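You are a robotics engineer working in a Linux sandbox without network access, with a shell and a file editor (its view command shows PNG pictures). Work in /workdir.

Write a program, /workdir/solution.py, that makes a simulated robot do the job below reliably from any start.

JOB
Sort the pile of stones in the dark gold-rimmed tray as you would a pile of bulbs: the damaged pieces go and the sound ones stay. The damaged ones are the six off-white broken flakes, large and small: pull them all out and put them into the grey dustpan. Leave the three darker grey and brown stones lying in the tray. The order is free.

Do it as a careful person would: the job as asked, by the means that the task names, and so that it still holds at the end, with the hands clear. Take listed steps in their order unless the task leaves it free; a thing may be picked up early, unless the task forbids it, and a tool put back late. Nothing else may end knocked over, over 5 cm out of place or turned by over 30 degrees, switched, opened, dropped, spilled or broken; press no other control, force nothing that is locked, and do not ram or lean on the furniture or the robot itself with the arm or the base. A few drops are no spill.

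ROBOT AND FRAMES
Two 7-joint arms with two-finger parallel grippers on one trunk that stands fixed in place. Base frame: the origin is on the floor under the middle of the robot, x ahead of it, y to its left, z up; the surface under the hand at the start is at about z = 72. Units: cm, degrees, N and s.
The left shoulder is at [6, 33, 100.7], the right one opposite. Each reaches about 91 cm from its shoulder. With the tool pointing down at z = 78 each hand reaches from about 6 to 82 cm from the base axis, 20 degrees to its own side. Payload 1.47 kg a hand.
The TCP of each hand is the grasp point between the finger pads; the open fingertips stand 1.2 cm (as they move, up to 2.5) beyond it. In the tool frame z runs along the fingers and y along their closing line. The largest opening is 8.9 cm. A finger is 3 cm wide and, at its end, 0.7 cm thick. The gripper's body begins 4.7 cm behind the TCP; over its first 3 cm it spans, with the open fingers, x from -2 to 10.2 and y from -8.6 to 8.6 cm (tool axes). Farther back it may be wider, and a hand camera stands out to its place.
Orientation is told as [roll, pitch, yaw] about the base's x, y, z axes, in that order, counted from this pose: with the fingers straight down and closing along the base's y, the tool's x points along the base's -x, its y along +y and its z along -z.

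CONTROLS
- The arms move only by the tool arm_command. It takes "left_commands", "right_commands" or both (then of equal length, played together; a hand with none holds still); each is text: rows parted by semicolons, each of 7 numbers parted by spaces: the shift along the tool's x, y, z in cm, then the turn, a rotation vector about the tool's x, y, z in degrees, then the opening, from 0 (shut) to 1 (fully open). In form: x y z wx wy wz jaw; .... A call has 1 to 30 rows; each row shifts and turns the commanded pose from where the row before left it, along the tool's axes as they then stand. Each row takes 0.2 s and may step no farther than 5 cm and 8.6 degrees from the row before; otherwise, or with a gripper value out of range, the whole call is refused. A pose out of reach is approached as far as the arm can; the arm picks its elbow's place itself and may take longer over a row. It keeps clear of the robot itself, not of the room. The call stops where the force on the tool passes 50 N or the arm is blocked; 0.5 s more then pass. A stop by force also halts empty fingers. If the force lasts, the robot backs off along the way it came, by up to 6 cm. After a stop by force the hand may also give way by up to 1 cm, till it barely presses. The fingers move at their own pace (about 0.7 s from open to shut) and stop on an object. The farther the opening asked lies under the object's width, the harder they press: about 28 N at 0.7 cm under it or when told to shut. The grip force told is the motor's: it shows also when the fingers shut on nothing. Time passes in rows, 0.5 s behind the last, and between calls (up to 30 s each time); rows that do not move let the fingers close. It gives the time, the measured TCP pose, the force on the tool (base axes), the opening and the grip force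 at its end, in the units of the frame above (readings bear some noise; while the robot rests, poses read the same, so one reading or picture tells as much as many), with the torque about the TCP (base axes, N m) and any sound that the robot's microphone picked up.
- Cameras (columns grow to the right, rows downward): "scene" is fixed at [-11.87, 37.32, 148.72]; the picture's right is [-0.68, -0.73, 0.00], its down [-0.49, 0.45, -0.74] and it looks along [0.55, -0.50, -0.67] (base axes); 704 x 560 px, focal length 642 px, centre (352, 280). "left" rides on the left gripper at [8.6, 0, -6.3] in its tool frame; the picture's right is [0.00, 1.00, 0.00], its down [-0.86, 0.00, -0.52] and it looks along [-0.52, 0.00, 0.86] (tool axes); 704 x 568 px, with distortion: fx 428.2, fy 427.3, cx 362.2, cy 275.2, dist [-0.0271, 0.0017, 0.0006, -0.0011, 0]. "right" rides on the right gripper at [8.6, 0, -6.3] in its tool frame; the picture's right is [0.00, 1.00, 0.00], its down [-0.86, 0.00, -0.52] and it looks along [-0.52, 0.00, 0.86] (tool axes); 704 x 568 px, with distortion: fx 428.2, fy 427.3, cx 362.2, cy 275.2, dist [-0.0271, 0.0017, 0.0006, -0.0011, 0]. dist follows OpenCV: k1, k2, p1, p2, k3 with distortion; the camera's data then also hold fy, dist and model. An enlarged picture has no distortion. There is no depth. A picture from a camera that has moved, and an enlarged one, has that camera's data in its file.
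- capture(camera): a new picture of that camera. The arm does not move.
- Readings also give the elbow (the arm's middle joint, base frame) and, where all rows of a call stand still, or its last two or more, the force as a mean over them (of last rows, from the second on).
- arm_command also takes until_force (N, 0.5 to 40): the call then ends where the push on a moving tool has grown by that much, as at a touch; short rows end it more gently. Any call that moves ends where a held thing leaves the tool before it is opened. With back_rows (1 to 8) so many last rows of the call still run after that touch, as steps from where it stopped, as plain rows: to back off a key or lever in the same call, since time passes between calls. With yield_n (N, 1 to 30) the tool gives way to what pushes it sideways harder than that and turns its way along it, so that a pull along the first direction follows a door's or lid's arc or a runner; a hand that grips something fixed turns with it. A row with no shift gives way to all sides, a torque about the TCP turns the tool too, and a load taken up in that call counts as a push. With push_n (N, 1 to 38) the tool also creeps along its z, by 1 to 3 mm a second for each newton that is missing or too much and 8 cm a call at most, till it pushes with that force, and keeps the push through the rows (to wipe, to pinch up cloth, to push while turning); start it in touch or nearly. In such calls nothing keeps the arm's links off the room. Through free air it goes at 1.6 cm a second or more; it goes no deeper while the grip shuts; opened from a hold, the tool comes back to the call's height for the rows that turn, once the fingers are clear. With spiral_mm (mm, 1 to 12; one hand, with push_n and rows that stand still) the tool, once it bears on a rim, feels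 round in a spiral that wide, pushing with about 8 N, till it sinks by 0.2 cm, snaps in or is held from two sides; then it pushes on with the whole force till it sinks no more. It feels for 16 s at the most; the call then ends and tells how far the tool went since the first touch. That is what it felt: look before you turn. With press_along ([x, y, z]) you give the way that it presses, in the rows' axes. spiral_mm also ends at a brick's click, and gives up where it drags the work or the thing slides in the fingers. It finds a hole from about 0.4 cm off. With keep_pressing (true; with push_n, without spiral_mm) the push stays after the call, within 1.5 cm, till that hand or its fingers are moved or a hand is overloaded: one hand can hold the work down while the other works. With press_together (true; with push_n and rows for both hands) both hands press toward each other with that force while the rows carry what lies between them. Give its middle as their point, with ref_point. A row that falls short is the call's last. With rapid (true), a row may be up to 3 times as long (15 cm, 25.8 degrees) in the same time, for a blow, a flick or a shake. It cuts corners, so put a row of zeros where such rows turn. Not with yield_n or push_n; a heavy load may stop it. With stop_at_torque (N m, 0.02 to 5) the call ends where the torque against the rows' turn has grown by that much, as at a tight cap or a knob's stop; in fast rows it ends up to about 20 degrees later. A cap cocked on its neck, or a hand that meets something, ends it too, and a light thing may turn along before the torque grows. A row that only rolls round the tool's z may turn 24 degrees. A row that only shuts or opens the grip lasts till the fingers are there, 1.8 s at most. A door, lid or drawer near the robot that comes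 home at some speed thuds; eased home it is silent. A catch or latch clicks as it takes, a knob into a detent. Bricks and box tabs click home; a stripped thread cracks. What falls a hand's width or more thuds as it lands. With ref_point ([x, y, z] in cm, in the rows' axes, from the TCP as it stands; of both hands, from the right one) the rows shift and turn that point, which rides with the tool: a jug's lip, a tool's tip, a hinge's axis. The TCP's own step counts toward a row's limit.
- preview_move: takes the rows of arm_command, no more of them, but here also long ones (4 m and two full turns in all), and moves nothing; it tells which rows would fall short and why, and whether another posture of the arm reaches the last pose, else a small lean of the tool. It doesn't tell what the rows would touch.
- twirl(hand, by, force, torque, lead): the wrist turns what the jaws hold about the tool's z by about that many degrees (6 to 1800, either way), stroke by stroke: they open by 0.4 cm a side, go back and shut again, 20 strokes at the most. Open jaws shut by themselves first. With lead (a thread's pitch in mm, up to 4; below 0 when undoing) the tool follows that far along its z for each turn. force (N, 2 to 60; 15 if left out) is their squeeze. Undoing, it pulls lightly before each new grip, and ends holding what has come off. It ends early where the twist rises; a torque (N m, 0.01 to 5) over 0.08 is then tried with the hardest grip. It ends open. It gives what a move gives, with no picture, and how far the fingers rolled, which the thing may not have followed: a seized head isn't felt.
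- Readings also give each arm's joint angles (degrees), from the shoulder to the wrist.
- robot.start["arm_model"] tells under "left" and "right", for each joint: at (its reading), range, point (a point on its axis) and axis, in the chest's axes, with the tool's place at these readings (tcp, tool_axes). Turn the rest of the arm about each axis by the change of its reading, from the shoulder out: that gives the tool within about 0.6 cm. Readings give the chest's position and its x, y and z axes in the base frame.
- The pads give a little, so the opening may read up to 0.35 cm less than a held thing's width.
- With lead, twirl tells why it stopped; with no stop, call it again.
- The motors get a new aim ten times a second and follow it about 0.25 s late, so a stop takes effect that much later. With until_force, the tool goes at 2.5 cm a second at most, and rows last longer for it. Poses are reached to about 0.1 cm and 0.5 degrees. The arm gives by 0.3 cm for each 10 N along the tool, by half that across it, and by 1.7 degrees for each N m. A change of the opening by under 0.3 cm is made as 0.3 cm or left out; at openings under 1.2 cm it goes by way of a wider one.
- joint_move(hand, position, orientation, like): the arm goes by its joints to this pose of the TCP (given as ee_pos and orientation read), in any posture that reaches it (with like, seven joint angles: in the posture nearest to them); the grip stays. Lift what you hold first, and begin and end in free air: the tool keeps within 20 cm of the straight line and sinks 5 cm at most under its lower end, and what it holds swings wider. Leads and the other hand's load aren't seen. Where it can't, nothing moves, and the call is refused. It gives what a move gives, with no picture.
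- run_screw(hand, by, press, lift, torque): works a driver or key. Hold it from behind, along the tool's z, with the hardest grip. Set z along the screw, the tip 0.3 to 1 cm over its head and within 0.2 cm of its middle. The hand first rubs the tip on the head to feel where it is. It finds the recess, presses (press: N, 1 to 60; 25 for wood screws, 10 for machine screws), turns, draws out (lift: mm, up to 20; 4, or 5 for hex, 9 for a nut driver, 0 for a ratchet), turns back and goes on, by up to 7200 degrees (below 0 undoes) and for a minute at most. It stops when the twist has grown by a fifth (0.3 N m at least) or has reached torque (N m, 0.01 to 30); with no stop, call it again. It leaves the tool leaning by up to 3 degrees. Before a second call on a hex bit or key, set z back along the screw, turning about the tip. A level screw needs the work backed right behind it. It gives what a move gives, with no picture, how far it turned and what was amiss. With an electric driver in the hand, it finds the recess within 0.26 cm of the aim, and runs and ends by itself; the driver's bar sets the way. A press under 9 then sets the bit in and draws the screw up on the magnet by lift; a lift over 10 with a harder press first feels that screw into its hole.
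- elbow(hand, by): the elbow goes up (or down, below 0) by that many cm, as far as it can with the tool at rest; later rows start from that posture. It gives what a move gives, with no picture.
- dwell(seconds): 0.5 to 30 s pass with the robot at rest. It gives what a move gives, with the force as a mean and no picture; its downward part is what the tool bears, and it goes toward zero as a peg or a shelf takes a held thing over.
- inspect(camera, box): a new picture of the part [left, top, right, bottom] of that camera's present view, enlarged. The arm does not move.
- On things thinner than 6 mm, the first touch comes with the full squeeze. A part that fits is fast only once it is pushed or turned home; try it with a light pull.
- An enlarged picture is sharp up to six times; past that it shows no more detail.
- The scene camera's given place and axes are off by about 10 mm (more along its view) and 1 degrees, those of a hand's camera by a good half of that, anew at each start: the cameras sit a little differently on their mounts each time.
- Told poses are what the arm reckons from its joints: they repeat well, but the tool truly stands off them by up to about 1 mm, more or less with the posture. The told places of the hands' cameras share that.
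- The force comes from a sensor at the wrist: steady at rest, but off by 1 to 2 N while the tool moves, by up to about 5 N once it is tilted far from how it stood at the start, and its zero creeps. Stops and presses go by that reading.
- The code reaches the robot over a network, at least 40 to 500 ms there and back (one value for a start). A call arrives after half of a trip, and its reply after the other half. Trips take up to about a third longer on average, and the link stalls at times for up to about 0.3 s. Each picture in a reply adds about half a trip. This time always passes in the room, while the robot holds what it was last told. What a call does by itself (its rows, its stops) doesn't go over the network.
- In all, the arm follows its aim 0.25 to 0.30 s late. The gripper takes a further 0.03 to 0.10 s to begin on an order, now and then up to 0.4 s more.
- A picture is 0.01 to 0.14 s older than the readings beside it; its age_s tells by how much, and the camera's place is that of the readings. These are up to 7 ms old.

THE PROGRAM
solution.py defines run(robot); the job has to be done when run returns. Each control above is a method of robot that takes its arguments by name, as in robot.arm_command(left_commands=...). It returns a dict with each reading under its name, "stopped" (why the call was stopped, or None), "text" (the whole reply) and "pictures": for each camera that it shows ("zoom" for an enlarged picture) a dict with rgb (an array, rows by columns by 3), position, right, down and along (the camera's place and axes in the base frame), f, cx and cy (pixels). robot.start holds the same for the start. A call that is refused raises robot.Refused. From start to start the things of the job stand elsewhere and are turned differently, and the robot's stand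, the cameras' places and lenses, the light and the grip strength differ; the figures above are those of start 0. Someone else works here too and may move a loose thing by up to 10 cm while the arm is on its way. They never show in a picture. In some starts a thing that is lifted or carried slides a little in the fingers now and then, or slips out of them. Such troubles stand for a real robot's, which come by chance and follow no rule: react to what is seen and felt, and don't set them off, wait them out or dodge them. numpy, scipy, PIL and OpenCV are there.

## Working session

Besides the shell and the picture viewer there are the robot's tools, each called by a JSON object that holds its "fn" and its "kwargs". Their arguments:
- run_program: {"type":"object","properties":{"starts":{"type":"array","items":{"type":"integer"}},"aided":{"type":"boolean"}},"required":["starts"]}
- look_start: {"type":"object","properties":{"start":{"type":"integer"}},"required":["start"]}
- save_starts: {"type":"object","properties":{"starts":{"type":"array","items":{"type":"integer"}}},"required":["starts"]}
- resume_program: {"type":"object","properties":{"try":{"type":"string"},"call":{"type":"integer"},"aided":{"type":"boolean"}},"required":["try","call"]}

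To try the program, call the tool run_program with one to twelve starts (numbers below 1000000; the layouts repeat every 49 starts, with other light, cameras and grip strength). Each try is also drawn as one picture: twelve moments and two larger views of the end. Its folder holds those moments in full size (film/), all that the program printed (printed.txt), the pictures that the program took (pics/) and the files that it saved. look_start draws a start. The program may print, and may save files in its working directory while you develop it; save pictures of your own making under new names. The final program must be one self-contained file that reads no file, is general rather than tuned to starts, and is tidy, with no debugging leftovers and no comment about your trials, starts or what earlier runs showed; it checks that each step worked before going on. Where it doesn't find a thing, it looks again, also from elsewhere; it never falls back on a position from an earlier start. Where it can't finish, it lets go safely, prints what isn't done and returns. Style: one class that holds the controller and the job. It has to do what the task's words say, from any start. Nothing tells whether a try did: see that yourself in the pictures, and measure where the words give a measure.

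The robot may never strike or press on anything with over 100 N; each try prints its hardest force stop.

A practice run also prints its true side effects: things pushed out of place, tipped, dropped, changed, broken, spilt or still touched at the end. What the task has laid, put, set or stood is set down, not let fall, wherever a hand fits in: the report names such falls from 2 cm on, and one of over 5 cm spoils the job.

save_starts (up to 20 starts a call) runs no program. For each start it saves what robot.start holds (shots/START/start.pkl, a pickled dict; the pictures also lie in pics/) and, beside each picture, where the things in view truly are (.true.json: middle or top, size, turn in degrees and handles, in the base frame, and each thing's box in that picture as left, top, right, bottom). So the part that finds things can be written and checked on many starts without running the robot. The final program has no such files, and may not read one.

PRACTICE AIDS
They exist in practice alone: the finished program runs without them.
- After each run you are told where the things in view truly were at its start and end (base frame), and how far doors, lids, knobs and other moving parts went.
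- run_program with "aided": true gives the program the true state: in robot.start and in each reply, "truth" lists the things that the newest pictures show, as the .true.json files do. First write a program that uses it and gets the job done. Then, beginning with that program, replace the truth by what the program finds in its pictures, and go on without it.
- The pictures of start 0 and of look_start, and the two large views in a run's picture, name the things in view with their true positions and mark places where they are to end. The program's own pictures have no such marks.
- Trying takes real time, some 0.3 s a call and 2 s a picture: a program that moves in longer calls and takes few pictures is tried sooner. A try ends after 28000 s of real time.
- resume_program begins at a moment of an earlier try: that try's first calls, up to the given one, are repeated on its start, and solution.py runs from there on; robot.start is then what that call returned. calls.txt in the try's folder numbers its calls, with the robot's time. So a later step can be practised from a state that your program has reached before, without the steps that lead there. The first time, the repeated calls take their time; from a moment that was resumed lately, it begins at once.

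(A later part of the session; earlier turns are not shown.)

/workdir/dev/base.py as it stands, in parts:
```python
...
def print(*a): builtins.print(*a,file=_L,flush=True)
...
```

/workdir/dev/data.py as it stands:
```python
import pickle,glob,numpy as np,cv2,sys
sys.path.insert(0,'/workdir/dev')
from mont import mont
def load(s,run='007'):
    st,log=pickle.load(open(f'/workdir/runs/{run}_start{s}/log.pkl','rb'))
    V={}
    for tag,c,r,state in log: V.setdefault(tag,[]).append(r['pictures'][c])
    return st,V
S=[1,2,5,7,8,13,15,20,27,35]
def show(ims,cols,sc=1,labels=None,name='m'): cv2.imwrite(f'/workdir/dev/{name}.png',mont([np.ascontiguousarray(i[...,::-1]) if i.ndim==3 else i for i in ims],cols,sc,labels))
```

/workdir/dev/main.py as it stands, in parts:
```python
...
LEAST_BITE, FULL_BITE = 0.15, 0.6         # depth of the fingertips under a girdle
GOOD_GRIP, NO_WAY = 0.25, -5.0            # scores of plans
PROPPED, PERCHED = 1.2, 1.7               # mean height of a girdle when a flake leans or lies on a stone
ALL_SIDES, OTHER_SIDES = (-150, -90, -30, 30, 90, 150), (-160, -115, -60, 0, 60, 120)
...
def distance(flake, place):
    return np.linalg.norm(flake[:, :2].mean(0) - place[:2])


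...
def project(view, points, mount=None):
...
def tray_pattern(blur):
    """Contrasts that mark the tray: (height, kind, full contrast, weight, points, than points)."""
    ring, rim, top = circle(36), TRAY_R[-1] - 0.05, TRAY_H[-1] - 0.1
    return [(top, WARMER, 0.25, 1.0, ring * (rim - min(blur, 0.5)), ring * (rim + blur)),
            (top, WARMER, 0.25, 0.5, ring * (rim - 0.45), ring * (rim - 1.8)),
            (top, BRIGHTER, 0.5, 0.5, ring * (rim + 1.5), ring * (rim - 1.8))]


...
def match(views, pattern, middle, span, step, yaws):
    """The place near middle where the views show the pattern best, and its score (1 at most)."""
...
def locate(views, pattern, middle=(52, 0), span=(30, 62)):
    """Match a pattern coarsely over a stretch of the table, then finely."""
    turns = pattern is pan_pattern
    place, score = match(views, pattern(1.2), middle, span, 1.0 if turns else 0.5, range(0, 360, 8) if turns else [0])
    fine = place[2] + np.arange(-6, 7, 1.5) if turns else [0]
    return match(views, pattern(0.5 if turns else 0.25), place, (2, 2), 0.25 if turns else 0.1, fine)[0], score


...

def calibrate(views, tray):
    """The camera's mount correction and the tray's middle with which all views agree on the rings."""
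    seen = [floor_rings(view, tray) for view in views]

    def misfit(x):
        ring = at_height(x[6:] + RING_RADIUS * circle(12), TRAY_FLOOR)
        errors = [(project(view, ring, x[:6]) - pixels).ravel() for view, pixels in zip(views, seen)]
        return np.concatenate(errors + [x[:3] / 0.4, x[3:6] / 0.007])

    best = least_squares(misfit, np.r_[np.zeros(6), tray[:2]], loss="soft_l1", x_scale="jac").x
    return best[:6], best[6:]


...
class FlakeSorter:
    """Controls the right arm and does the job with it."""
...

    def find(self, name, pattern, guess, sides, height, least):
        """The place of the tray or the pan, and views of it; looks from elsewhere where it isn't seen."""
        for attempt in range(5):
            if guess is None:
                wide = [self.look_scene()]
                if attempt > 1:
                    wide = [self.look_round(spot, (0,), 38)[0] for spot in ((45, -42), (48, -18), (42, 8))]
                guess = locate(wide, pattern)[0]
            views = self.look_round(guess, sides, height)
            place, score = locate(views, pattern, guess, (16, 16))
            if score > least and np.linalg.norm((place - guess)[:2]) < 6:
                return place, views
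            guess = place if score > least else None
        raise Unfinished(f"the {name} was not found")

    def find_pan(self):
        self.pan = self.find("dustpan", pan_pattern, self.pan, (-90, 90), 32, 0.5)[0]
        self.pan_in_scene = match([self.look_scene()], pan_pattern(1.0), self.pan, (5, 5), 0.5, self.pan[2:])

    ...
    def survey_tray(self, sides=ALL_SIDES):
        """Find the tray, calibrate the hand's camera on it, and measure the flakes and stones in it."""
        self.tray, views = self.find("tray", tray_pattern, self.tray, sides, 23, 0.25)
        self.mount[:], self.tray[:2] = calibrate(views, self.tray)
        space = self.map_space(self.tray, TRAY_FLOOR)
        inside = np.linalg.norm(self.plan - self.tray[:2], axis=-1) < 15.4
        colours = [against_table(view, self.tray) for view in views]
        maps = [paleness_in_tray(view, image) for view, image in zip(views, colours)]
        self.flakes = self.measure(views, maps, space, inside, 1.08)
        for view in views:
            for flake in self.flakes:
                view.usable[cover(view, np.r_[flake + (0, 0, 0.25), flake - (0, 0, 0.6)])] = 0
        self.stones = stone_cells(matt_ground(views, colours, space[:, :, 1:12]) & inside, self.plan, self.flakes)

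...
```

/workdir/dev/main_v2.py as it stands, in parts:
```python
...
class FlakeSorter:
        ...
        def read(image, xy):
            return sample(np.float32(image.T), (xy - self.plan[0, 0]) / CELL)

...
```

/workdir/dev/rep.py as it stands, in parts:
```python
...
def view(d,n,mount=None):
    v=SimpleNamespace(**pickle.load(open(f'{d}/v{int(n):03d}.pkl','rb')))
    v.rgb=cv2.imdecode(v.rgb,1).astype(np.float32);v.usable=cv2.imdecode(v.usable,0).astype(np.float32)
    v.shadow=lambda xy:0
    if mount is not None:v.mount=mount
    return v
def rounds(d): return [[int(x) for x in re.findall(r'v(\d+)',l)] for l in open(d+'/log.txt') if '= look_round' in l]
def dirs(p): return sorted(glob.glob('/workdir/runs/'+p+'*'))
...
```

```bash
cd /workdir/dev; cat > t21.py <<'E'
from rep import *
for d in dirs('021_start137')+dirs('018_start117')+dirs('020_start131'):
    R=rounds(d);m=np.zeros(6);tv=[view(d,n,m) for n in R[0]]
    tr,s=M.locate(tv,M.tray_pattern,(47,13),(16,16));print(d[-3:],tr,s,[round(M.locate([v],M.tray_pattern,tr,(4,4))[1],2) for v in tv])
    for it in range(3):
        m[:],tr[:2]=M.calibrate(tv,tr);t2,s=M.locate(tv,M.tray_pattern,tr,(2,2));print('   ',m*[1,1,1,57,57,57],tr,t2,round(s,2))
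E
python t21.py
```

```text
137 [44.9 17.9  0. ] 0.20169878716613704 [np.float64(0.4), np.float64(0.49), np.float64(0.28), np.float64(0.35), np.float64(0.36), np.float64(0.35)]
    [-0.69 -0.32  0.43  0.08 -0.09 -0.01] [44.92 17.77  0.  ] [45.32 18.57  0.  ] 0.69
    [-0.63 -0.39  1.58  0.14 -0.11 -0.01] [44.98 17.81  0.  ] [44.78 17.81  0.  ] 0.91
    [-0.61 -0.43  1.52  0.06 -0.15 -0.02] [44.97 17.79  0.  ] [44.77 17.79  0.  ] 0.91
117 [44.6  8.   0. ] 0.3175423266180523 [np.float64(0.44), np.float64(0.44), np.float64(0.46), np.float64(0.45), np.float64(0.39), np.float64(0.45)]
    [-0.11  0.68 -1.06 -0.1  -0.02 -0.  ] [45.1   8.12  0.  ] [45.2   8.12  0.  ] 0.89
    [-0.1   0.64 -1.04 -0.18 -0.03 -0.01] [45.1   8.13  0.  ] [45.2   8.13  0.  ] 0.89
    [-0.11  0.58 -1.02 -0.25 -0.02 -0.01] [45.11  8.12  0.  ] [45.21  8.12  0.  ] 0.89
131 [50.1 12.9  0. ] 0.35242308898102426 [np.float64(0.5), np.float64(0.62), np.float64(0.67), np.float64(0.62), np.float64(0.66), np.float64(0.4)]
    [-0.41 -0.55  1.07  0.15 -0.06 -0.02] [50.11 13.09  0.  ] [50.11 13.19  0.  ] 0.92
    [-0.38 -0.52  1.06  0.24 -0.09 -0.03] [50.11 13.08  0.  ] [50.01 13.18  0.  ] 0.92
    [-0.37 -0.48  1.06  0.29 -0.13 -0.04] [50.11 13.08  0.  ] [50.11 13.18  0.  ] 0.92
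```

```bash
cd /workdir/dev; python - <<'E'
s=open('main.py').read()
def rep(a,b):
    global s
    assert s.count(a)==1,(s.count(a),a)
    s=s.replace(a,b)
rep('''def calibrate(views, tray):
    """The camera's mount correction and the tray's middle with which all views agree on the rings."""''',
'''def fit_rings(views, tray):
    """The camera's mount correction and the tray's place with which all views agree on the rings."""''')
rep("    return best[:6], best[6:]\n","    return best[:6], np.r_[best[6:], 0]\n")
rep('''    def find(self, name, pattern, guess, sides, height, least):''',
'''    def calibrate(self, views, guess):
        """Correct the camera's mount on the tray's rings; since these are alike, the rim tells which fit is right."""
        before, fits = self.mount.copy(), []
        for depth in (0, 1.2, -1.2):
            self.mount[:], tray = before + (0, 0, depth, 0, 0, 0), guess
            for _ in range(2):
                self.mount[:], tray = fit_rings(views, tray)
            fits.append((match(views, tray_pattern(0.25), tray, (0.4, 0.4), 0.1, [0])[1], tray, self.mount.copy()))
        score, tray, mount = max(fits, key=lambda fit: fit[0])
        self.mount[:] = mount if score > FOUND else before
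        return tray, score

    def find(self, name, pattern, guess, sides, height):''')
rep('''            if score > least and np.linalg.norm((place - guess)[:2]) < 6:
                return place, views
            guess = place if score > least else None''',
'''            if pattern is tray_pattern:
                place, score = self.calibrate(views, place)
            if score > FOUND and np.linalg.norm((place - guess)[:2]) < 6:
                return place, views
            guess = place if score > FOUND else None''')
rep("(-90, 90), 32, 0.5)[0]","(-90, 90), 32)[0]")
rep('''self.tray, sides, 23, 0.25)
        self.mount[:], self.tray[:2] = calibrate(views, self.tray)
''','''self.tray, sides, 23)
''')
rep('''"""Find the tray, calibrate the hand's camera on it, and measure the flakes and stones in it."""''','''"""Find the tray, and measure the flakes and stones in it."""''')
rep("GOOD_GRIP, NO_WAY = 0.25, -5.0            # scores of plans\n","FOUND = 0.5                               # least score of the tray's or the pan's pattern\nGOOD_GRIP, NO_WAY = 0.25, -5.0            # scores of plans\n")
open('main.py','w').write(s)
E
cat > t22.py <<'E'
from rep import *
from scipy.spatial.transform import Rotation as Ro
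rng=np.random.default_rng(int(sys.argv[2]))
for d in dirs(sys.argv[1]):
    R=rounds(d);J=M.FlakeSorter(SimpleNamespace(start=None));tv=[view(d,n,J.mount) for n in R[0]]
    tr,s=M.locate(tv,M.tray_pattern,(47,13),(16,16));t=time.time();t0,s0=J.calibrate(tv,tr);m0=J.mount.copy()
    print(d[-3:],'%.2f -> %.2f'%(s,s0),t0,m0[:3],'%.1fs'%(time.time()-t),end=' | ')
    P=[v.position+v.axes@m0[:3] for v in tv];A=[v.axes@Ro.from_rotvec(m0[3:]).as_matrix() for v in tv]
    for k in range(6):
        e=rng.normal(size=3)*(.6,.6,0);e[2]=(-2.4,-1.8,-1.2,1.2,1.8,2.4)[k];r=Ro.from_rotvec(rng.normal(size=3)*.008).as_matrix()
        for v,p,a in zip(tv,P,A):v.position=p-a@e;v.axes=a@r
        J.mount[:]=0;tr,s=M.locate(tv,M.tray_pattern,t0+(1,-1,0),(16,16));t1,s1=J.calibrate(tv,tr)
        print('%.2f>%.2f(%.1f,%.2f,%.2f)'%(s,s1,np.linalg.norm(tr-t0),np.linalg.norm(t1-t0),J.mount[2]-e[2]),end=' ')
    print()
E
(python t22.py 021_start13[2-5] 0 > a.txt &  python t22.py 021_start13[6-9] 1 > b.txt; wait); cat a.txt b.txt
```

```text
132 0.52 -> 0.87 [45.01  8.13  0.  ] [-0.53  0.23  0.09] 6.7s | 0.36>0.87(1.5,0.00,0.03) 0.27>0.88(0.1,0.02,-0.01) 0.41>0.87(0.4,0.01,0.04) 0.30>0.86(1.1,0.01,-0.00) 0.28>0.87(1.2,0.01,0.04) 0.23>0.88(1.0,0.02,-0.23) 
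133 0.85 -> 0.92 [49.98 17.91  0.  ] [0.27 0.09 0.5 ] 6.6s | 0.37>0.92(1.5,0.03,0.01) 0.37>0.91(1.2,0.03,0.03) 0.31>0.92(0.0,0.02,0.05) 0.60>0.92(0.3,0.02,-0.13) 0.19>0.92(1.5,0.02,0.03) 0.17>0.92(0.9,0.03,0.06) 
134 0.51 -> 0.85 [44.89  7.83  0.  ] [ 0.01  0.05 -0.77] 6.5s | 0.38>0.85(0.1,0.02,0.01) 0.23>0.84(2.6,0.02,0.05) 0.25>0.84(0.4,0.04,-0.00) 0.51>0.85(0.7,0.02,-0.01) 0.19>0.86(1.2,0.02,-0.11) 0.12>0.05(20.5,23.82,-2.40) 
135 0.79 -> 0.91 [50.17 17.91  0.  ] [-0.11  0.14  0.73] 6.3s | 0.26>0.90(0.1,0.01,0.05) 0.42>0.90(1.0,0.02,0.04) 0.43>0.90(0.9,0.01,0.03) 0.54>0.90(0.2,0.02,0.01) 0.29>0.90(1.0,0.01,0.01) 0.17>0.91(0.5,0.01,0.00) 
136 0.45 -> 0.93 [44.87 12.96  0.  ] [ 0.68  0.28 -0.22] 6.5s | 0.40>0.93(1.4,0.01,0.05) 0.36>0.92(1.4,0.01,0.01) 0.47>0.91(0.9,0.02,0.05) 0.45>0.93(0.2,0.01,0.01) 0.15>0.93(2.6,0.02,0.02) 0.27>0.91(0.2,0.01,-0.01) 
137 0.20 -> 0.91 [44.98 17.81  0.  ] [-0.63 -0.39  1.58] 6.8s | 0.34>0.92(0.0,0.01,-0.03) 0.38>0.91(1.3,0.01,-0.02) 0.39>0.91(1.0,0.02,-0.04) 0.21>0.92(0.6,0.01,-0.06) 0.28>0.92(1.0,0.02,-0.11) 0.23>0.91(0.5,0.02,-0.06) 
138 0.67 -> 0.88 [44.98 12.85  0.  ] [ 0.29 -0.55 -0.48] 6.4s | 0.26>0.87(2.3,0.02,0.00) 0.39>0.88(1.1,0.02,-0.06) 0.35>0.89(1.3,0.01,0.01) 0.72>0.91(0.4,0.03,-0.13) 0.45>0.90(0.9,0.04,-0.27) 0.28>0.89(0.0,0.02,-0.07) 
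139 0.54 -> 0.91 [45.01 17.87  0.  ] [0.63 0.04 0.04] 6.5s | 0.27>0.91(1.9,0.02,0.04) 0.41>0.91(1.2,0.02,0.04) 0.56>0.91(0.0,0.02,0.01) 0.56>0.91(0.5,0.01,0.05) 0.34>0.91(1.1,0.01,-0.01) 0.23>0.90(1.2,0.05,-0.32) 
```

```bash
cd /workdir/dev; python - <<'E'
s=open('main.py').read()
a='''0.1, [0])[1], tray, self.mount.copy()))
'''
assert s.count(a)==1
s=s.replace(a,a+'''            if fits[-1][0] > 0.82:
                break
''')
open('main.py','w').write(s)
E
cd ..; python dev/flow.py 021 | cut -c1-400; python dev/picks.py 021 '01?!' | cut -c1-220 | head -70
```

```text
021_start132 tray=6; 
#21 pick(44.9,7.7) g0.54 IN tray=5; 
#50 pick(43.1,17.3) g0.48 IN 
#65 pick(36.1,9.9) g0.55 IN 
#80 pick(40.2,0.4) g0.56 IN 
#95 pick(53.1,10.6) g0.48 IN tray=1; 
#123 pick(54.0,4.2) g0.06 RAKE(-2.0,-5.4) tray=1; 
#144 pick(51.2,-0.6) g0.27 IN tray=0; T(44,-26)p6=0;
021_start133 tray=6; 
#22 pick(49.9,17.5) g0.55 IN tray=5; 
#50 pick(48.1,27.1) g0.45 IN 
#67 pick(41.1,19.6) g0.52 IN 
#84 pick(45.2,10.1) g0.56 IN 
#99 pick(58.1,20.4) g0.24 IN tray=1; 
#128 pick(59.6,13.9) g-0.02 RAKE(-0.6,-1.1) tray=1; 
#152 pick(58.7,13.1) g-0.02 RAKE(-1.4,-1.7) tray=1; 
#177 pick(57.0,11.7) g-0.05 RAKE(-2.9,-2.4) tray=1; 
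#199 pick(54.2,9.6) g0.31 IN tray=0; T(64,-17)p6=0;
021_start134 tray=6; 
#23 pick(44.7,7.4) g0.54 IN tray=5; 
#54 pick(43.0,17.0) g0.48 IN 
#69 pick(36.0,9.6) g0.42 T(45,-29)p3=0; tray=3; 
#110 pick(40.1,0.0) g0.56 IN 
#127 pick(53.0,10.2) g0.51 IN tray=1; 
#157 pick(53.9,3.8) g0.16 RAKE(-2.9,-5.0) tray=1; 
#178 pick(49.9,-0.2) g0.38 IN tray=0; T(45,-29)p6=0;
021_start135 tray=6; 
#22 pick(50.0,17.5) g0.51 IN tray=5; 
#52 pick(48.3,27.0) g0.48 IN 
#69 pick(41.2,19.6) g0.53 IN 
#84 pick(45.4,10.1) g0.56 PANMOVED IN 
#108 pick(58.3,20.4) g0.28 IN tray=1; 
#136 pick(59.8,13.9) g0.09 RAKE(-0.6,-1.1) tray=1; 
#158 pick(59.0,13.2) g0.00 IN tray=0; T(48,-19)p6=0;
021_start136 tray=6; 
#23 pick(44.7,12.6) g0.47 MISS tray=6; 
#50 pick(41.2,10.9) g0.21 IN 
#66 pick(43.0,22.1) g0.47 IN 
#81 pick(35.9,14.7) g0.45 T(38,-30)p3=0; tray=3; 
#123 pick(40.0,5.2) g0.56 IN 
#140 pick(53.0,15.4) g0.51 IN tray=1; 
#168 pick(54.0,9.0) g0.13 RAKE(-2.9,-5.0) tray=1; 
#194 pick(51.6,4.7) g0.11 RAKE(-2.9,-2.4) tray=1; 
#219 pick(48.7,2.5) g0.37 IN tray=0; T(38,-29)p6=0;
021_start137 tray
021_start138 tray=6; 
#22 pick(44.8,12.5) g0.42 MISS tray=6; 
#47 pick(41.0,11.7) g0.36 IN tray=5; 
#80 pick(43.1,22.0) g0.49 IN 
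#97 pick(36.1,14.6) g0.39 IN 
#114 pick(40.0,4.9) g0.56 IN 
#129 pick(53.1,15.3) g0.54 IN tray=1; 
#157 pick(54.0,8.8) g0.19 RAKE(-2.9,-5.0) tray=1; 
#183 pick(49.9,4.8) g0.33 IN tray=0; T(53,-24)p6=0;
021_start139 tray=6; 
#22 pick(44.9,17.5) g0.52 IN tray=5; 
#51 pick(43.2,27.0) g0.50 IN 
#66 pick(36.1,19.7) g0.37 IN 
#83 pick(40.1,10.1) g0.55 IN 
#98 pick(53.2,20.4) g0.44 IN tray=1; 
#126 pick(54.6,13.8) g0.12 RAKE(-2.4,-4.1) tray=1; 
#152 pick(52.7,10.5) g-0.15 RAKE(-1.1,-1.9) tray=1; 
#177 pick(51.4,8.6) g0.28 IN tray=0; T(50,-28)p6=0;
132 1 p(8.1,2.5,75.07) | s0.48 az0 (8.1,2.1) l(0.17,0.00) w1.92 d #99 tip74.57 b0.53 #101 tip74.60 b0.50 HELD in S1
132 0 p(9.0,-4.0,74.41) | s0.06 az158 (9.0,-4.0) l(0.27,-0.10) w2.28 d RAKE s2.47 way[-1.97 -5.4 ] MISS S1
132 ? p(6.1,-8.7,74.05) | s0.27 az82 (4.9,-8.7) l(0.00,0.03) w2.68 d #150 tip73.51 b0.56 #152 tip73.49 b0.58 HELD in S0 S0 S0
133 1 p(8.1,2.5,75.05) | s0.24 az0 (8.1,2.1) l(0.00,-0.20) w1.90 d #103 tip74.83 b0.23 #105 tip74.88 b0.18 HELD in S1
133 0 p(9.6,-4.0,74.63) | s-0.02 az60 (10.3,-4.4) l(-0.03,-0.03) w4.34 d RAKE s0.59 way[-0.62 -1.08] MISS S1
133 ? p(8.7,-4.9,74.33) | s-0.02 az135 (8.8,-4.9) l(0.17,-0.23) w2.14 d RAKE s1.43 way[-1.45 -1.72] MISS S1
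133 ? p(6.9,-6.3,74.17) | s-0.05 az52 (7.9,-6.9) l(0.00,0.07) w4.21 d RAKE s2.40 way[-2.87 -2.41] MISS S1
133 ? p(4.2,-8.3,73.90) | s0.31 az82 (3.0,-8.3) l(0.00,0.00) w2.63 d #205 tip73.33 b0.58 #207 tip73.30 b0.61 HELD in S0 S0 S0
134 4 p(-8.9,1.8,73.83) | s0.42 az8 (-8.9,1.8) l(0.07,0.00) w3.05 d #73 tip73.28 b0.50 #75 tip73.25 b0.53 HELD SLIP#80@[ 46. -26.  82.] LOST S0 S0 S3
134 1 p(8.1,2.4,75.05) | s0.51 az0 (8.1,2.0) l(0.10,0.00) w1.92 d #133 tip74.49 b0.55 #135 tip74.60 b0.44 HELD in S1
134 0 p(9.0,-4.0,74.52) | s0.16 az158 (9.1,-4.0) l(0.23,-0.13) w2.25 d RAKE s2.75 way[-2.87 -4.98] MISS S1
134 ? p(5.0,-8.0,74.00) | s0.38 az75 (3.8,-7.9) l(0.00,0.00) w2.66 d #185 tip73.39 b0.58 #187 tip73.37 b0.60 HELD in S0 S0 S0
135 1 p(8.1,2.5,75.06) | s0.28 az0 (8.0,2.5) l(0.00,-0.20) w1.82 d #112 tip74.93 b0.18 #114 tip74.96 b0.15 HELD in S1
135 0 p(9.6,-3.9,74.65) | s0.09 az150 (9.6,-3.9) l(0.13,-0.23) w1.89 d RAKE s0.67 way[-0.62 -1.08] MISS S1
135 ? p(8.8,-4.8,74.45) | s0.00 az135 (8.8,-4.8) l(0.17,-0.23) w1.87 d #162 tip73.88 b0.53 #164 tip73.83 b0.58 HELD in S0 S0 S0
136 2 p(-0.2,-0.4,75.63) | s0.47 az172 (-0.2,-0.4) l(0.17,-0.03) w3.57 d #28 tip75.04 b0.87 #30 tip74.97 b0.94 MISS S6
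136 ? p(-3.6,-2.0,74.17) | s0.21 az30 (-4.2,-1.0) l(-0.07,-0.03) w3.34 d #55 tip73.22 b0.84 #57 tip73.19 b0.87 HELD in
136 4 p(-8.9,1.8,73.84) | s0.45 az0 (-8.9,1.8) l(0.07,0.00) w3.12 d #85 tip73.20 b0.60 #87 tip73.18 b0.62 HELD SLIP#92@[ 42. -26.  82.] LOST S0 S0 S3
136 1 p(8.1,2.5,75.05) | s0.51 az0 (8.0,2.1) l(0.07,0.00) w1.90 d #144 tip74.52 b0.53 #146 tip74.58 b0.47 HELD in S1
136 0 p(9.1,-4.0,74.52) | s0.13 az158 (9.2,-4.0) l(0.27,-0.13) w2.16 d RAKE s1.90 way[-2.87 -4.98] MISS S1
136 ? p(6.7,-8.3,74.10) | s0.11 az0 (6.6,-7.9) l(0.00,0.17) w2.81 d RAKE s1.24 way[-2.87 -2.41] MISS S1
136 ? p(3.8,-10.5,74.23) | s0.37 az172 (4.1,-9.3) l(0.00,0.00) w2.41 d #225 tip73.50 b0.71 #227 tip73.44 b0.77 HELD in S0 S0 S0
138 2 p(-0.1,-0.4,75.60) | s0.42 az172 (-0.1,-0.4) l(0.23,-0.03) w3.59 d #26 tip75.07 b0.95 #28 tip75.06 b0.96 MISS S6
138 ? p(-4.0,-1.2,74.41) | s0.36 az0 (-3.9,-1.6) l(-0.30,0.00) w3.13 d #53 tip73.70 b0.82 #55 tip73.60 b0.92 HELD in S5
138 1 p(8.1,2.5,75.09) | s0.54 az0 (8.0,2.1) l(0.03,0.00) w1.84 d #133 tip74.63 b0.48 #135 tip74.68 b0.43 HELD in S1
138 0 p(9.0,-4.1,74.58) | s0.19 az150 (9.0,-4.1) l(0.27,-0.17) w2.30 d RAKE s2.15 way[-2.87 -4.98] MISS S1
138 ? p(4.9,-8.0,73.97) | s0.33 az82 (3.6,-8.0) l(0.00,0.00) w2.58 d #189 tip73.36 b0.61 #191 tip73.30 b0.67 HELD in S0 S0 S0
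139 1 p(8.2,2.5,75.04) | s0.44 az0 (8.1,2.1) l(0.00,-0.07) w1.84 d #102 tip74.68 b0.37 #104 tip74.70 b0.35 HELD in S1
139 0 p(9.6,-4.1,74.57) | s0.12 az150 (9.6,-4.1) l(0.23,-0.17) w2.22 d RAKE s1.65 way[-2.37 -4.11] MISS S1
139 ? p(7.7,-7.4,74.04) | s-0.15 az38 (7.4,-7.1) l(-0.10,0.13) w4.30 d RAKE s0.50 way[-1.12 -1.95] MISS S1
139 ? p(6.4,-9.2,74.13) | s0.28 az8 (6.3,-8.0) l(-0.03,0.07) w2.50 d #183 tip73.41 b0.68 #185 tip73.35 b0.74 HELD in S0 S0 S0
```

```bash
cd /workdir; for s in 136 138 139; do echo == $s; awk '/^ *pick /{n++} n==1' runs/021_start$s/log.txt | head -34 | cut -c1-230 | sed 's/^ *//' | grep -v '^land\|^= land\|^hover\|^seat'; done; echo == 135; grep -n -B3 -A22 'pan_has_moved True' runs/021_start135/log.txt | cut -c1-200 | sed 's/  */ /g'
```

```text
== 136
pick mean[44.71 12.58 75.63]
plan_grip mean[44.71 12.58 75.63] <lambda> ()
= plan_grip {score=0.47 level=[ 44.71  12.58  75.91 -97.5    0.17  -0.03] opening=4.47 width=3.57} cpu 0.0
#24 joint_move [21.0, 4.7, -0.8, 105.9, 0.2, 69.5, -74.6]
#25 move [ 46.25  12.28  85.18 -97.5    0.17  -0.03] 4.47 -> True [ 46.23  12.34  85.15 -97.28   0.17  -0.02] F [-0.3, 0.0, 0.2] gap 4.44 0.1 t 43.9 
#26 look
= hover True cpu 0.1
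#27 move [ 45.4   12.45  80.05 -97.5    0.17  -0.03] step=0.50 until_force=4.00 -> True [ 45.42  12.43  80.05 -97.73   0.17  -0.04] F [-0.3, 0.2, 0.2] gap 4.44 0.0 t 47.2 
#28 move [ 44.95  12.54  77.39 -97.5    0.17  -0.03] step=0.20 until_force=2.00 -> True [ 45.01  12.56  77.44 -97.73   0.17  -0.04] F [-0.3, -0.1, 0.1] gap 4.44 0.1 t 51.0 
#29 move [ 45.05  12.55  77.69 -97.73   0.17  -0.04] 3.82 -> True [ 45.04  12.54  77.66 -97.53   0.16  -0.04] F [-0.5, -0.1, -0.2] gap 3.84 0.1 t 52.4 
#30 move [ 44.96  12.53  77.45 -97.5    0.17  -0.03] step=0.20 until_force=2.00 -> True [ 44.92  12.54  77.43 -97.53   0.16  -0.04] F [-0.3, 0.1, 0.0] gap 3.84 0.0 t 53.8 
= seat_fingers True cpu 0.0
pinch {score=0.47 level=[ 44.71  12.58  75.91 -97.5    0.17  -0.03] opening=4.47 width=3.57}
squeeze 
#31 move [ 44.93  12.54  77.47 -97.53   0.16  -0.04] 2.94 -> True [ 44.93  12.53  77.43 -97.53   0.17  -0.04] F [-0.1, 0.2, 0.1] gap 2.92 0.4 t 55.2 
#32 move [ 44.93  12.53  77.45 -97.53   0.17  -0.04] 2.02 -> True [ 44.92  12.58  77.56 -97.52   0.17  -0.04] F [-1.5, 0.1, 2.8] gap 2.23 4.2 t 56.5 
#33 move [ 44.92  12.58  77.56 -97.52   0.17  -0.04] 1.33 -> True [ 44.97  12.61  77.66 -97.22   0.17  -0.04] F [-1.3, 0.4, 3.7] gap 2.08 15.4 t 57.9 
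#34 move [ 44.97  12.61  77.66 -97.22   0.17  -0.04] 1.18 -> True [ 44.98  12.59  77.66 -97.25   0.17  -0.03] F [-1.6, 0.1, 3.6] gap 2.08 20.8 t 59.1 
= squeeze True cpu 0.0
#35 move [ 45.23  12.54  79.14 -97.25   0.17  -0.03] step=0.50 -> True [ 45.21  12.54  79.02 -97.27   0.17  -0.03] F [-0.4, 0.2, -0.5] gap 1.4 3.9 t 60.7 
#36 move [ 45.21  12.54  79.02 -97.27   0.17  -0.03] 4.47 -> True [ 45.2   12.54  79.02 -97.27   0.17  -0.03] F [-0.2, 0.2, -0.1] gap 4.44 0.2 t 62.3 
= pinch None cpu 0.0
#37 move [ 45.7   12.46  81.98 -97.27   0.17  -0.03] step=1 -> True [ 45.68  12.39  81.99 -97.27   0.17  -0.03] F [-0.4, -0.1, -0.1] gap 4.44 0.1 t 63.9 
= pick None cpu 0.2
search 
survey_tray (-150,-90,-30,30,90,150)
find tray tray_pattern [44.87 12.95  0.  ] (-150,-90,-30,30,90,150) 23 0.25
look_round [44.87 12.95  0.  ] (-150,-90,-30,30,90,150) 23
== 138
pick mean[44.84 12.47 75.6 ]
plan_grip mean[44.84 12.47 75.6 ] <lambda> ()
= plan_grip {score=0.42 level=[ 44.84  12.47  76.02 -97.5    0.23  -0.03] opening=4.48 width=3.59} cpu 0.0
#23 move [ 46.98  12.17  85.16 -97.5    0.23  -0.03] 4.48 -> True [ 47.01  12.15  85.07 -97.42   0.24  -0.03] F [0.2, -0.4, 0.5] gap 4.53 0.1 t 41.5 
#24 look
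= hover True cpu 0.1
#25 move [ 45.8   12.34  80.09 -97.5    0.23  -0.03] step=0.50 until_force=4.00 -> True [ 45.88  12.31  80.   -97.84   0.23  -0.04] F [0.3, -0.3, 0.3] gap 4.53 0.0 t 45.1 
#26 move [ 45.18  12.42  77.46 -97.5    0.23  -0.03] step=0.20 until_force=2.00 -> True [ 45.16  12.42  77.46 -97.4    0.24  -0.03] F [0.2, -0.4, 0.7] gap 4.53 0.1 t 49.0 
#27 move [ 45.22  12.41  77.7  -97.4    0.24  -0.03] 3.84 -> True [ 45.21  12.39  77.69 -97.41   0.23  -0.03] F [0.2, -0.4, 0.3] gap 3.8 0.0 t 50.7 
#28 move [ 45.2   12.42  77.54 -97.5    0.23  -0.03] step=0.20 until_force=2.00 -> True [ 45.23  12.44  77.52 -97.4    0.24  -0.03] F [0.1, -0.5, 0.6] gap 3.8 0.0 t 52.0 
= seat_fingers True cpu 0.0
pinch {score=0.42 level=[ 44.84  12.47  76.02 -97.5    0.23  -0.03] opening=4.48 width=3.59}
squeeze 
#29 move [ 45.24  12.44  77.56 -97.4    0.24  -0.03] 2.90 -> True [ 45.21  12.43  77.53 -97.34   0.24  -0.04] F [0.0, -0.4, 0.5] gap 2.92 0.1 t 53.4 
#30 move [ 45.21  12.43  77.55 -97.34   0.24  -0.04] 2.02 -> True [ 45.25  12.49  77.85 -97.32   0.23  -0.04] F [-0.5, -1.1, 4.0] gap 2.4 7.5 t 54.9 
#31 move [ 45.25  12.49  77.86 -97.32   0.23  -0.04] 1.50 -> True [ 45.25  12.5   77.96 -97.6    0.24  -0.05] F [-1.4, -1.7, 6.4] gap 2.25 17.4 t 56.4 
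= squeeze True cpu 0.0
#32 move [ 45.6   12.43  79.42 -97.6    0.24  -0.05] step=0.50 -> True [ 45.56  12.36  79.06 -97.65   0.24  -0.04] F [0.4, -0.8, -0.1] gap 2.45 0.1 t 58.6 
#33 move [ 45.56  12.36  79.06 -97.65   0.24  -0.04] 4.48 -> True [ 45.52  12.38  79.03 -97.55   0.24  -0.04] F [0.3, -0.3, 0.4] gap 4.45 0.2 t 60.3 
= pinch None cpu 0.0
#34 move [ 46.21  12.27  81.95 -97.55   0.24  -0.04] step=1 -> True [ 46.26  12.27  81.94 -97.55   0.24  -0.04] F [-0.1, -0.1, 0.4] gap 4.45 0.1 t 62.1 
= pick None cpu 0.2
search 
survey_tray (-150,-90,-30,30,90,150)
find tray tray_pattern [44.99 12.86  0.  ] (-150,-90,-30,30,90,150) 23 0.25
look_round [44.99 12.86  0.  ] (-150,-90,-30,30,90,150) 23
#35 move [ 46.26  12.27  90.   -97.55   0.24  -0.04] -> True [ 46.25  12.25  90.07 -97.54   0.23  -0.04] F [0.0, -0.1, 0.1] gap 4.45 0.1 t 63.6 
#36 move [40.1  11.12 95.   19.63  0.    0.  ] 8.89 -> True [40.15 11.18 94.97 19.5  -0.    0.01] F [0.2, 0.1, 0.3] gap 8.88 0.0 t 67.9 
== 139
pick mean[44.87 17.48 75.43]
plan_grip mean[44.87 17.48 75.43] <lambda> ()
= plan_grip {score=0.52 level=[ 44.88  17.48  75.57 -97.5    0.     0.  ] opening=4.42 width=3.54} cpu 0.0
#23 joint_move [17.4, 4.7, -0.2, 105.9, -0.2, 69.3, -76.8]
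#24 move [ 44.88  17.48  84.97 -97.5    0.     0.  ] 4.42 -> True [ 44.78  17.54  85.16 -97.2   -0.     0.  ] F [-0.3, 0.2, 0.2] gap 4.41 0.1 t 45.8 
#25 look
= hover True cpu 0.1
#26 move [ 44.88  17.48  79.77 -97.5    0.     0.  ] step=0.50 until_force=4.00 -> True [ 44.89  17.5   79.76 -97.7    0.    -0.01] F [-0.3, 0.1, 0.1] gap 4.41 0.0 t 49.6 
#27 move [ 44.88  17.48  77.07 -97.5    0.     0.  ] step=0.20 until_force=2.00 -> True [ 44.9   17.48  77.05 -97.7    0.     0.  ] F [-0.3, 0.1, 0.3] gap 4.41 0.1 t 53.6 
#28 move [ 44.9   17.48  77.3  -97.7    0.     0.  ] 3.79 -> True [ 44.9   17.49  77.39 -97.7    0.     0.  ] F [-0.4, 0.4, 0.0] gap 3.8 0.1 t 55.2 
#29 move [ 44.88  17.48  77.14 -97.5    0.     0.  ] step=0.20 until_force=2.00 -> True [ 44.89  17.48  77.12 -97.7    0.     0.  ] F [0.1, 0.4, 0.3] gap 3.8 0.2 t 56.7 
= seat_fingers True cpu 0.0
pinch {score=0.52 level=[ 44.88  17.48  75.57 -97.5    0.     0.  ] opening=4.42 width=3.54}
squeeze 
#30 move [ 44.89  17.48  77.16 -97.7    0.     0.  ] 2.90 -> True [ 44.9   17.48  77.14 -97.2    0.     0.  ] F [0.0, 0.2, 0.4] gap 3.29 10.4 t 58.3 
#31 move [ 44.9   17.48  77.17 -97.2    0.     0.  ] 2.39 -> True [ 44.9   17.49  77.15 -97.2    0.     0.  ] F [0.0, 0.2, 0.5] gap 3.29 25.7 t 59.8 
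= squeeze True cpu 0.0
#32 move [ 44.9   17.49  78.65 -97.2    0.     0.  ] step=0.50 -> True [ 44.85  17.47  78.7  -97.2    0.     0.  ] F [-0.4, 0.2, -0.5] gap 3.29 25.9 t 61.6 
= pinch [ 44.9   17.49  77.15 -97.2    0.     0.  ] cpu 0.0
= pick [ 44.9   17.49  77.15 -97.2    0.     0.  ] cpu 0.2
deliver mean[44.87 17.48 75.43] [ 44.9   17.49  77.15 -97.2    0.     0.  ]
carry mean[ 0.02 -0.02] [ 44.9   17.49  77.15 -97.2    0.     0.  ] 2.81
plan_spot mean[ 0.02 -0.02] [ 44.9   17.49  77.15 -97.2    0.     0.  ]
= plan_spot [ 56.34 -25.87  78.7  -52.5   -0.     0.  ] cpu 0.1
#33 move [ 44.85  17.47  82.21 -97.2    0.     0.  ] step=1 -> True [ 44.85  17.52  82.2  -97.2    0.     0.  ] F [-0.2, 0.5, -0.2] gap 3.29 26.0 t 63.7 
#34 move [ 56.34 -25.87  82.21 -52.5   -0.     0.  ] step=2.50 -> True [ 56.2  -25.94  82.16 -52.9    0.     0.  ] F [-0.3, 0.2, 0.1] gap 3.29 24.9 t 68.5 
= carry True cpu 0.1
pan_has_moved 
== 135
418- = carry True cpu 0.1
419- pan_has_moved 
420- #98 look_scene
421: = pan_has_moved True cpu 0.1
422- find_pan 
423- find dustpan pan_pattern [ 47.25 -18.75 104. ] (-90,90) 32 0.50
424- look_round [ 47.25 -18.75 104. ] (-90,90) 32
425- #99 move [ 54.72 -13.9 90. -166. 0. 0. ] -> True [ 54.75 -13.84 90.01 -165.9 0. 0. ] F [-0.1, 0.1, -0.2] gap 3.96 23.1 t 194.2 
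426- #100 move [ 50.5 -28.16 104. -250.94 0. 0. ] None -> True [ 50.44 -28.14 104.06 -251. 0. 0. ] F [-0.5, -0.2, -0.3] gap 3.96 24.2 t 197.5 
427- #101 look
428- #102 move [ 44. -9.34 104. -70.94 0. 0. ] None -> True [ 44.11 -9.35 104.02 -71.1 -0.01 -0. ] F [0.3, 0.3, -0.3] gap 3.96 23.4 t 203.6 
429- #103 look
430- = look_round (v101,v103) cpu 0.1
431- locate (v101,v103) pan_pattern [ 47.25 -18.75 104. ] (16,16)
432- = locate ([ 47.5 -18.75 104. ],0.67) cpu 0.1
433- = find ([ 47.5 -18.75 104. ],(v101,v103)) cpu 0.2
434- #104 look_scene
435- = find_pan None cpu 0.2
436- carry mean[ 0.01 -0.22] [ 45.58 10. 76.09 -112.5 -0. 0. ] 2.94
437- plan_spot mean[ 0.01 -0.22] [ 45.58 10. 76.09 -112.5 -0. 0. ]
438- = plan_spot [ 55.02 -13.78 104.02 -166. 0. 0. ] cpu 0.1
439- #105 move [ 55.02 -13.78 80.24 -166. 0. 0. ] step=2.50 -> True [ 54.92 -13.78 80.25 -166. 0.01 0. ] F [-0.3, 0.0, -0.4] gap 3.96 23.7 t 207.6 
440- = carry True cpu 0.1
441- #106 move [ 54.92 -13.78 73.44 -166. 0.01 0. ] step=0.30 until_force=2.00 -> False [ 54.93 -13.76 75.35 -165.9 0.01 0. ] F [-0.3, 0.0, 0.1] gap 3.96 23.6 t 212.0 : t
442- let_go 
443- #107 move [ 54.93 -13.76 75.45 -165.9 0.01 0. ] 4.86 -> True [ 54.92 -13.79 75.48 -165.9 0.01 0. ] F [-0.4, 0.1, -0.2] gap 4.8 0.1 t 213.4 
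```

```bash
cd /workdir; for r in 018 020 021; do python dev/picks.py $r '2' | cut -c1-170; done; cat dev/t11.py; cat dev/mk.py
```

```text
116 2 p(-0.1,-0.4,75.50) | s0.55 az172 (-0.2,-0.4) l(-0.03,0.00) w3.56 d #26 tip74.67 b0.91 #28 tip74.70 b0.88 gap3.28 F 0.5 HELD in S5
117 2 p(-0.1,-0.4,75.53) | s0.55 az172 (-0.1,-0.4) l(0.00,0.00) w3.53 d #28 tip74.64 b0.99 #30 tip74.82 b0.81 gap3.27 F 0.6 HELD in S5
118 2 p(-0.1,-0.4,75.50) | s0.55 az172 (-0.1,-0.4) l(0.00,0.00) w3.59 d #27 tip74.66 b0.93 #29 tip74.65 b0.94 gap3.27 F 0.2 HELD in S5
119 2 p(-0.1,-0.4,75.48) | s0.53 az172 (-0.2,-0.4) l(-0.03,0.00) w3.57 d #25 tip74.73 b0.85 #27 tip74.76 b0.82 gap3.28 F 0.3 HELD in S5
124 2 p(-0.1,-0.4,75.38) | s0.52 az172 (-0.1,-0.0) l(-0.03,0.00) w3.59 d #26 tip74.58 b0.88 #28 tip74.59 b0.87 HELD in S5
125 2 p(-0.2,-0.4,75.46) | s0.57 az172 (-0.2,-0.4) l(0.00,0.00) w3.58 d #28 tip74.66 b0.89 #30 tip74.59 b0.96 HELD in S5
126 2 p(-0.1,-0.4,75.41) | s0.54 az172 (-0.1,-0.4) l(0.00,0.00) w3.60 d #27 tip74.65 b0.84 #29 tip74.58 b0.91 HELD in S5
127 2 p(-0.1,-0.4,75.38) | s0.54 az172 (-0.1,-0.4) l(0.00,0.00) w3.60 d #27 tip74.50 b0.97 #29 tip74.58 b0.89 HELD in S5
128 2 p(-0.2,-0.4,75.49) | s0.55 az172 (-0.1,-0.4) l(-0.03,0.00) w3.61 d #25 tip74.67 b0.93 #27 tip74.72 b0.88 HELD in S5
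129 2 p(-0.1,-0.4,75.43) | s0.52 az172 (-0.1,-0.4) l(0.03,0.00) w3.59 d #28 tip74.58 b1.00 #30 tip74.67 b0.91 HELD in S5
130 2 p(-0.1,-0.4,75.44) | s0.55 az172 (-0.1,-0.4) l(0.00,0.00) w3.48 d #26 tip74.75 b0.81 #28 tip74.70 b0.86 HELD in S5
131 2 p(-0.1,-0.4,75.37) | s0.55 az172 (-0.1,-0.4) l(0.00,0.00) w3.58 d #26 tip74.48 b1.00 #28 tip74.55 b0.93 HELD in S5
132 2 p(-0.1,-0.4,75.45) | s0.54 az172 (-0.1,-0.4) l(-0.03,0.00) w3.61 d #26 tip74.71 b0.84 #28 tip74.66 b0.89 HELD in S5
133 2 p(-0.1,-0.4,75.46) | s0.55 az172 (-0.1,-0.4) l(0.00,0.00) w3.57 d #26 tip74.68 b0.87 #28 tip74.63 b0.92 HELD in S5
134 2 p(-0.1,-0.4,75.35) | s0.54 az172 (-0.1,-0.4) l(0.00,0.00) w3.59 d #28 tip74.53 b0.95 #30 tip74.65 b0.83 HELD in S5
135 2 p(-0.2,-0.4,75.52) | s0.51 az172 (-0.2,-0.4) l(-0.07,0.00) w3.46 d #26 tip74.72 b0.94 #28 tip74.73 b0.93 HELD in S5
136 2 p(-0.2,-0.4,75.63) | s0.47 az172 (-0.2,-0.4) l(0.17,-0.03) w3.57 d #28 tip75.04 b0.87 #30 tip74.97 b0.94 MISS S6
138 2 p(-0.1,-0.4,75.60) | s0.42 az172 (-0.1,-0.4) l(0.23,-0.03) w3.59 d #26 tip75.07 b0.95 #28 tip75.06 b0.96 MISS S6
139 2 p(-0.2,-0.4,75.43) | s0.52 az172 (-0.1,-0.4) l(0.00,0.00) w3.54 d #27 tip74.65 b0.92 #29 tip74.66 b0.91 HELD in S5
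from rep import *
JJ=pickle.load(open('JJ2.pkl','rb'));ims=[];lab=[]
for k,v in JJ.items():
    if not re.search(sys.argv[1],k):continue
    J=M.FlakeSorter(SimpleNamespace(start=None));vars(J).update(v);print('\n'+k,end='');ims.append(draw(J,quiet=True));lab.append(k)
show(ims,4,1,lab)
from rep import *
import sys,os
JJ=pickle.load(open('JJ2.pkl','rb')) if os.path.exists('JJ2.pkl') and 'fresh' not in sys.argv else {}
for a in sys.argv[1:]:
    if ':' not in a:continue
    p,ks=a.split(':')
    for d in dirs(p):
        for k in eval(ks+','):
            if k>=len(rounds(d)) or len(rounds(d)[k])<6:continue
            J=job(d,k);del J.find
            sp=np.arange(-15,15,1/14);xy=M.lattice(sp,sp)+J.tray[:2]
            J.im=np.uint8(np.median([M.sample(v.rgb,M.project(v,M.at_height(xy,74.))) for v in J.tv],0));del J.tv
            JJ[d.split('/')[-1]+':%d'%k]=vars(J)
pickle.dump(JJ,open('JJ2.pkl','wb'))
```

```bash
cd /workdir/dev; cat > t23.py <<'E'
from rep import *
ims=[];lab=[]
for p in sys.argv[1:]:
    d=dirs(p)[0];J=M.FlakeSorter(SimpleNamespace(start=None));tv=[view(d,n,J.mount) for n in rounds(d)[0]]
    tr=J.calibrate(tv,M.locate(tv,M.tray_pattern,(47,13),(10,10))[0])[0];J.find=lambda *a:(tr,tv)
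    S=[];o=M.silhouette
    def sil(v,pale,body):
        r=o(v,pale,body)
        if np.linalg.norm(body.mean(0)[:2]-tr[:2])<2:S.append((v,r))
        return r
    M.silhouette=sil;J.survey_tray();M.silhouette=o
    f=min(J.flakes,key=lambda f:M.distance(f,tr));print(p,(f-np.r_[tr[:2],0])[::12].T)
    for v,r in S:
        c=np.rint(M.project(v,f.mean(0))).astype(int)-80;im=cv2.resize(np.uint8(v.rgb[c[1]:c[1]+160,c[0]:c[0]+160]),None,fx=2,fy=2)
        cv2.polylines(im,[cv2.convexHull(np.int32((r-c)*2+1))],1,(255,0,0));cv2.polylines(im,[np.int32((M.project(v,f)-c)*2+1)],1,(0,0,255));ims.append(im);lab.append(p[-3:])
show(ims,6,1,lab)
E
python t23.py 021_start136 021_start138 021_start139
```

```text
021_start136 [[ 2.04  1.65  0.78 -0.29 -0.89 -1.15 -1.4  -1.65 -1.91 -2.13 -2.09 -1.83 -1.43 -0.71  0.01  0.69  1.13  1.37  1.6   1.77  1.94]
 [ 2.5   3.6   4.4   4.95  4.17  3.    1.83  0.65 -0.52 -1.7  -2.89 -4.06 -5.18 -5.97 -5.02 -4.03 -2.93 -1.75 -0.57  0.61  1.8 ]
 [75.36 75.41 75.69 75.75 75.88 75.95 76.03 76.1  76.17 75.76 75.34 75.15 74.99 74.94 75.52 75.66 75.65 75.62 75.57 75.49 75.41]]
021_start138 [[ 2.04  1.69  0.82 -0.25 -0.86 -1.12 -1.38 -1.64 -1.9  -2.16 -2.15 -1.89 -1.54 -0.88 -0.09  0.59  1.11  1.34  1.55  1.73  1.9 ]
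 [ 2.5   3.62  4.42  4.97  4.27  3.1   1.93  0.76 -0.41 -1.58 -2.76 -3.93 -5.07 -6.02 -5.2  -4.21 -3.15 -1.97 -0.79  0.4   1.59]
 [75.27 75.28 75.6  75.65 75.85 76.   76.16 76.32 76.47 76.14 75.42 75.21 74.99 74.91 75.31 75.54 75.58 75.58 75.56 75.46 75.35]]
021_start139 [[ 2.12  1.68  0.8  -0.24 -0.83 -1.09 -1.34 -1.6  -1.85 -2.1  -2.12 -1.87 -1.51 -0.87 -0.09  0.59  1.1   1.32  1.53  1.74  1.94]
 [ 2.58  3.67  4.47  5.05  4.22  3.05  1.88  0.7  -0.47 -1.64 -2.83 -4.   -5.14 -6.1  -5.23 -4.25 -3.18 -2.   -0.82  0.36  1.54]
 [75.28 75.29 75.49 75.58 75.67 75.64 75.61 75.58 75.55 75.49 75.29 75.13 74.97 74.72 75.31 75.52 75.62 75.61 75.6  75.5  75.38]]
```

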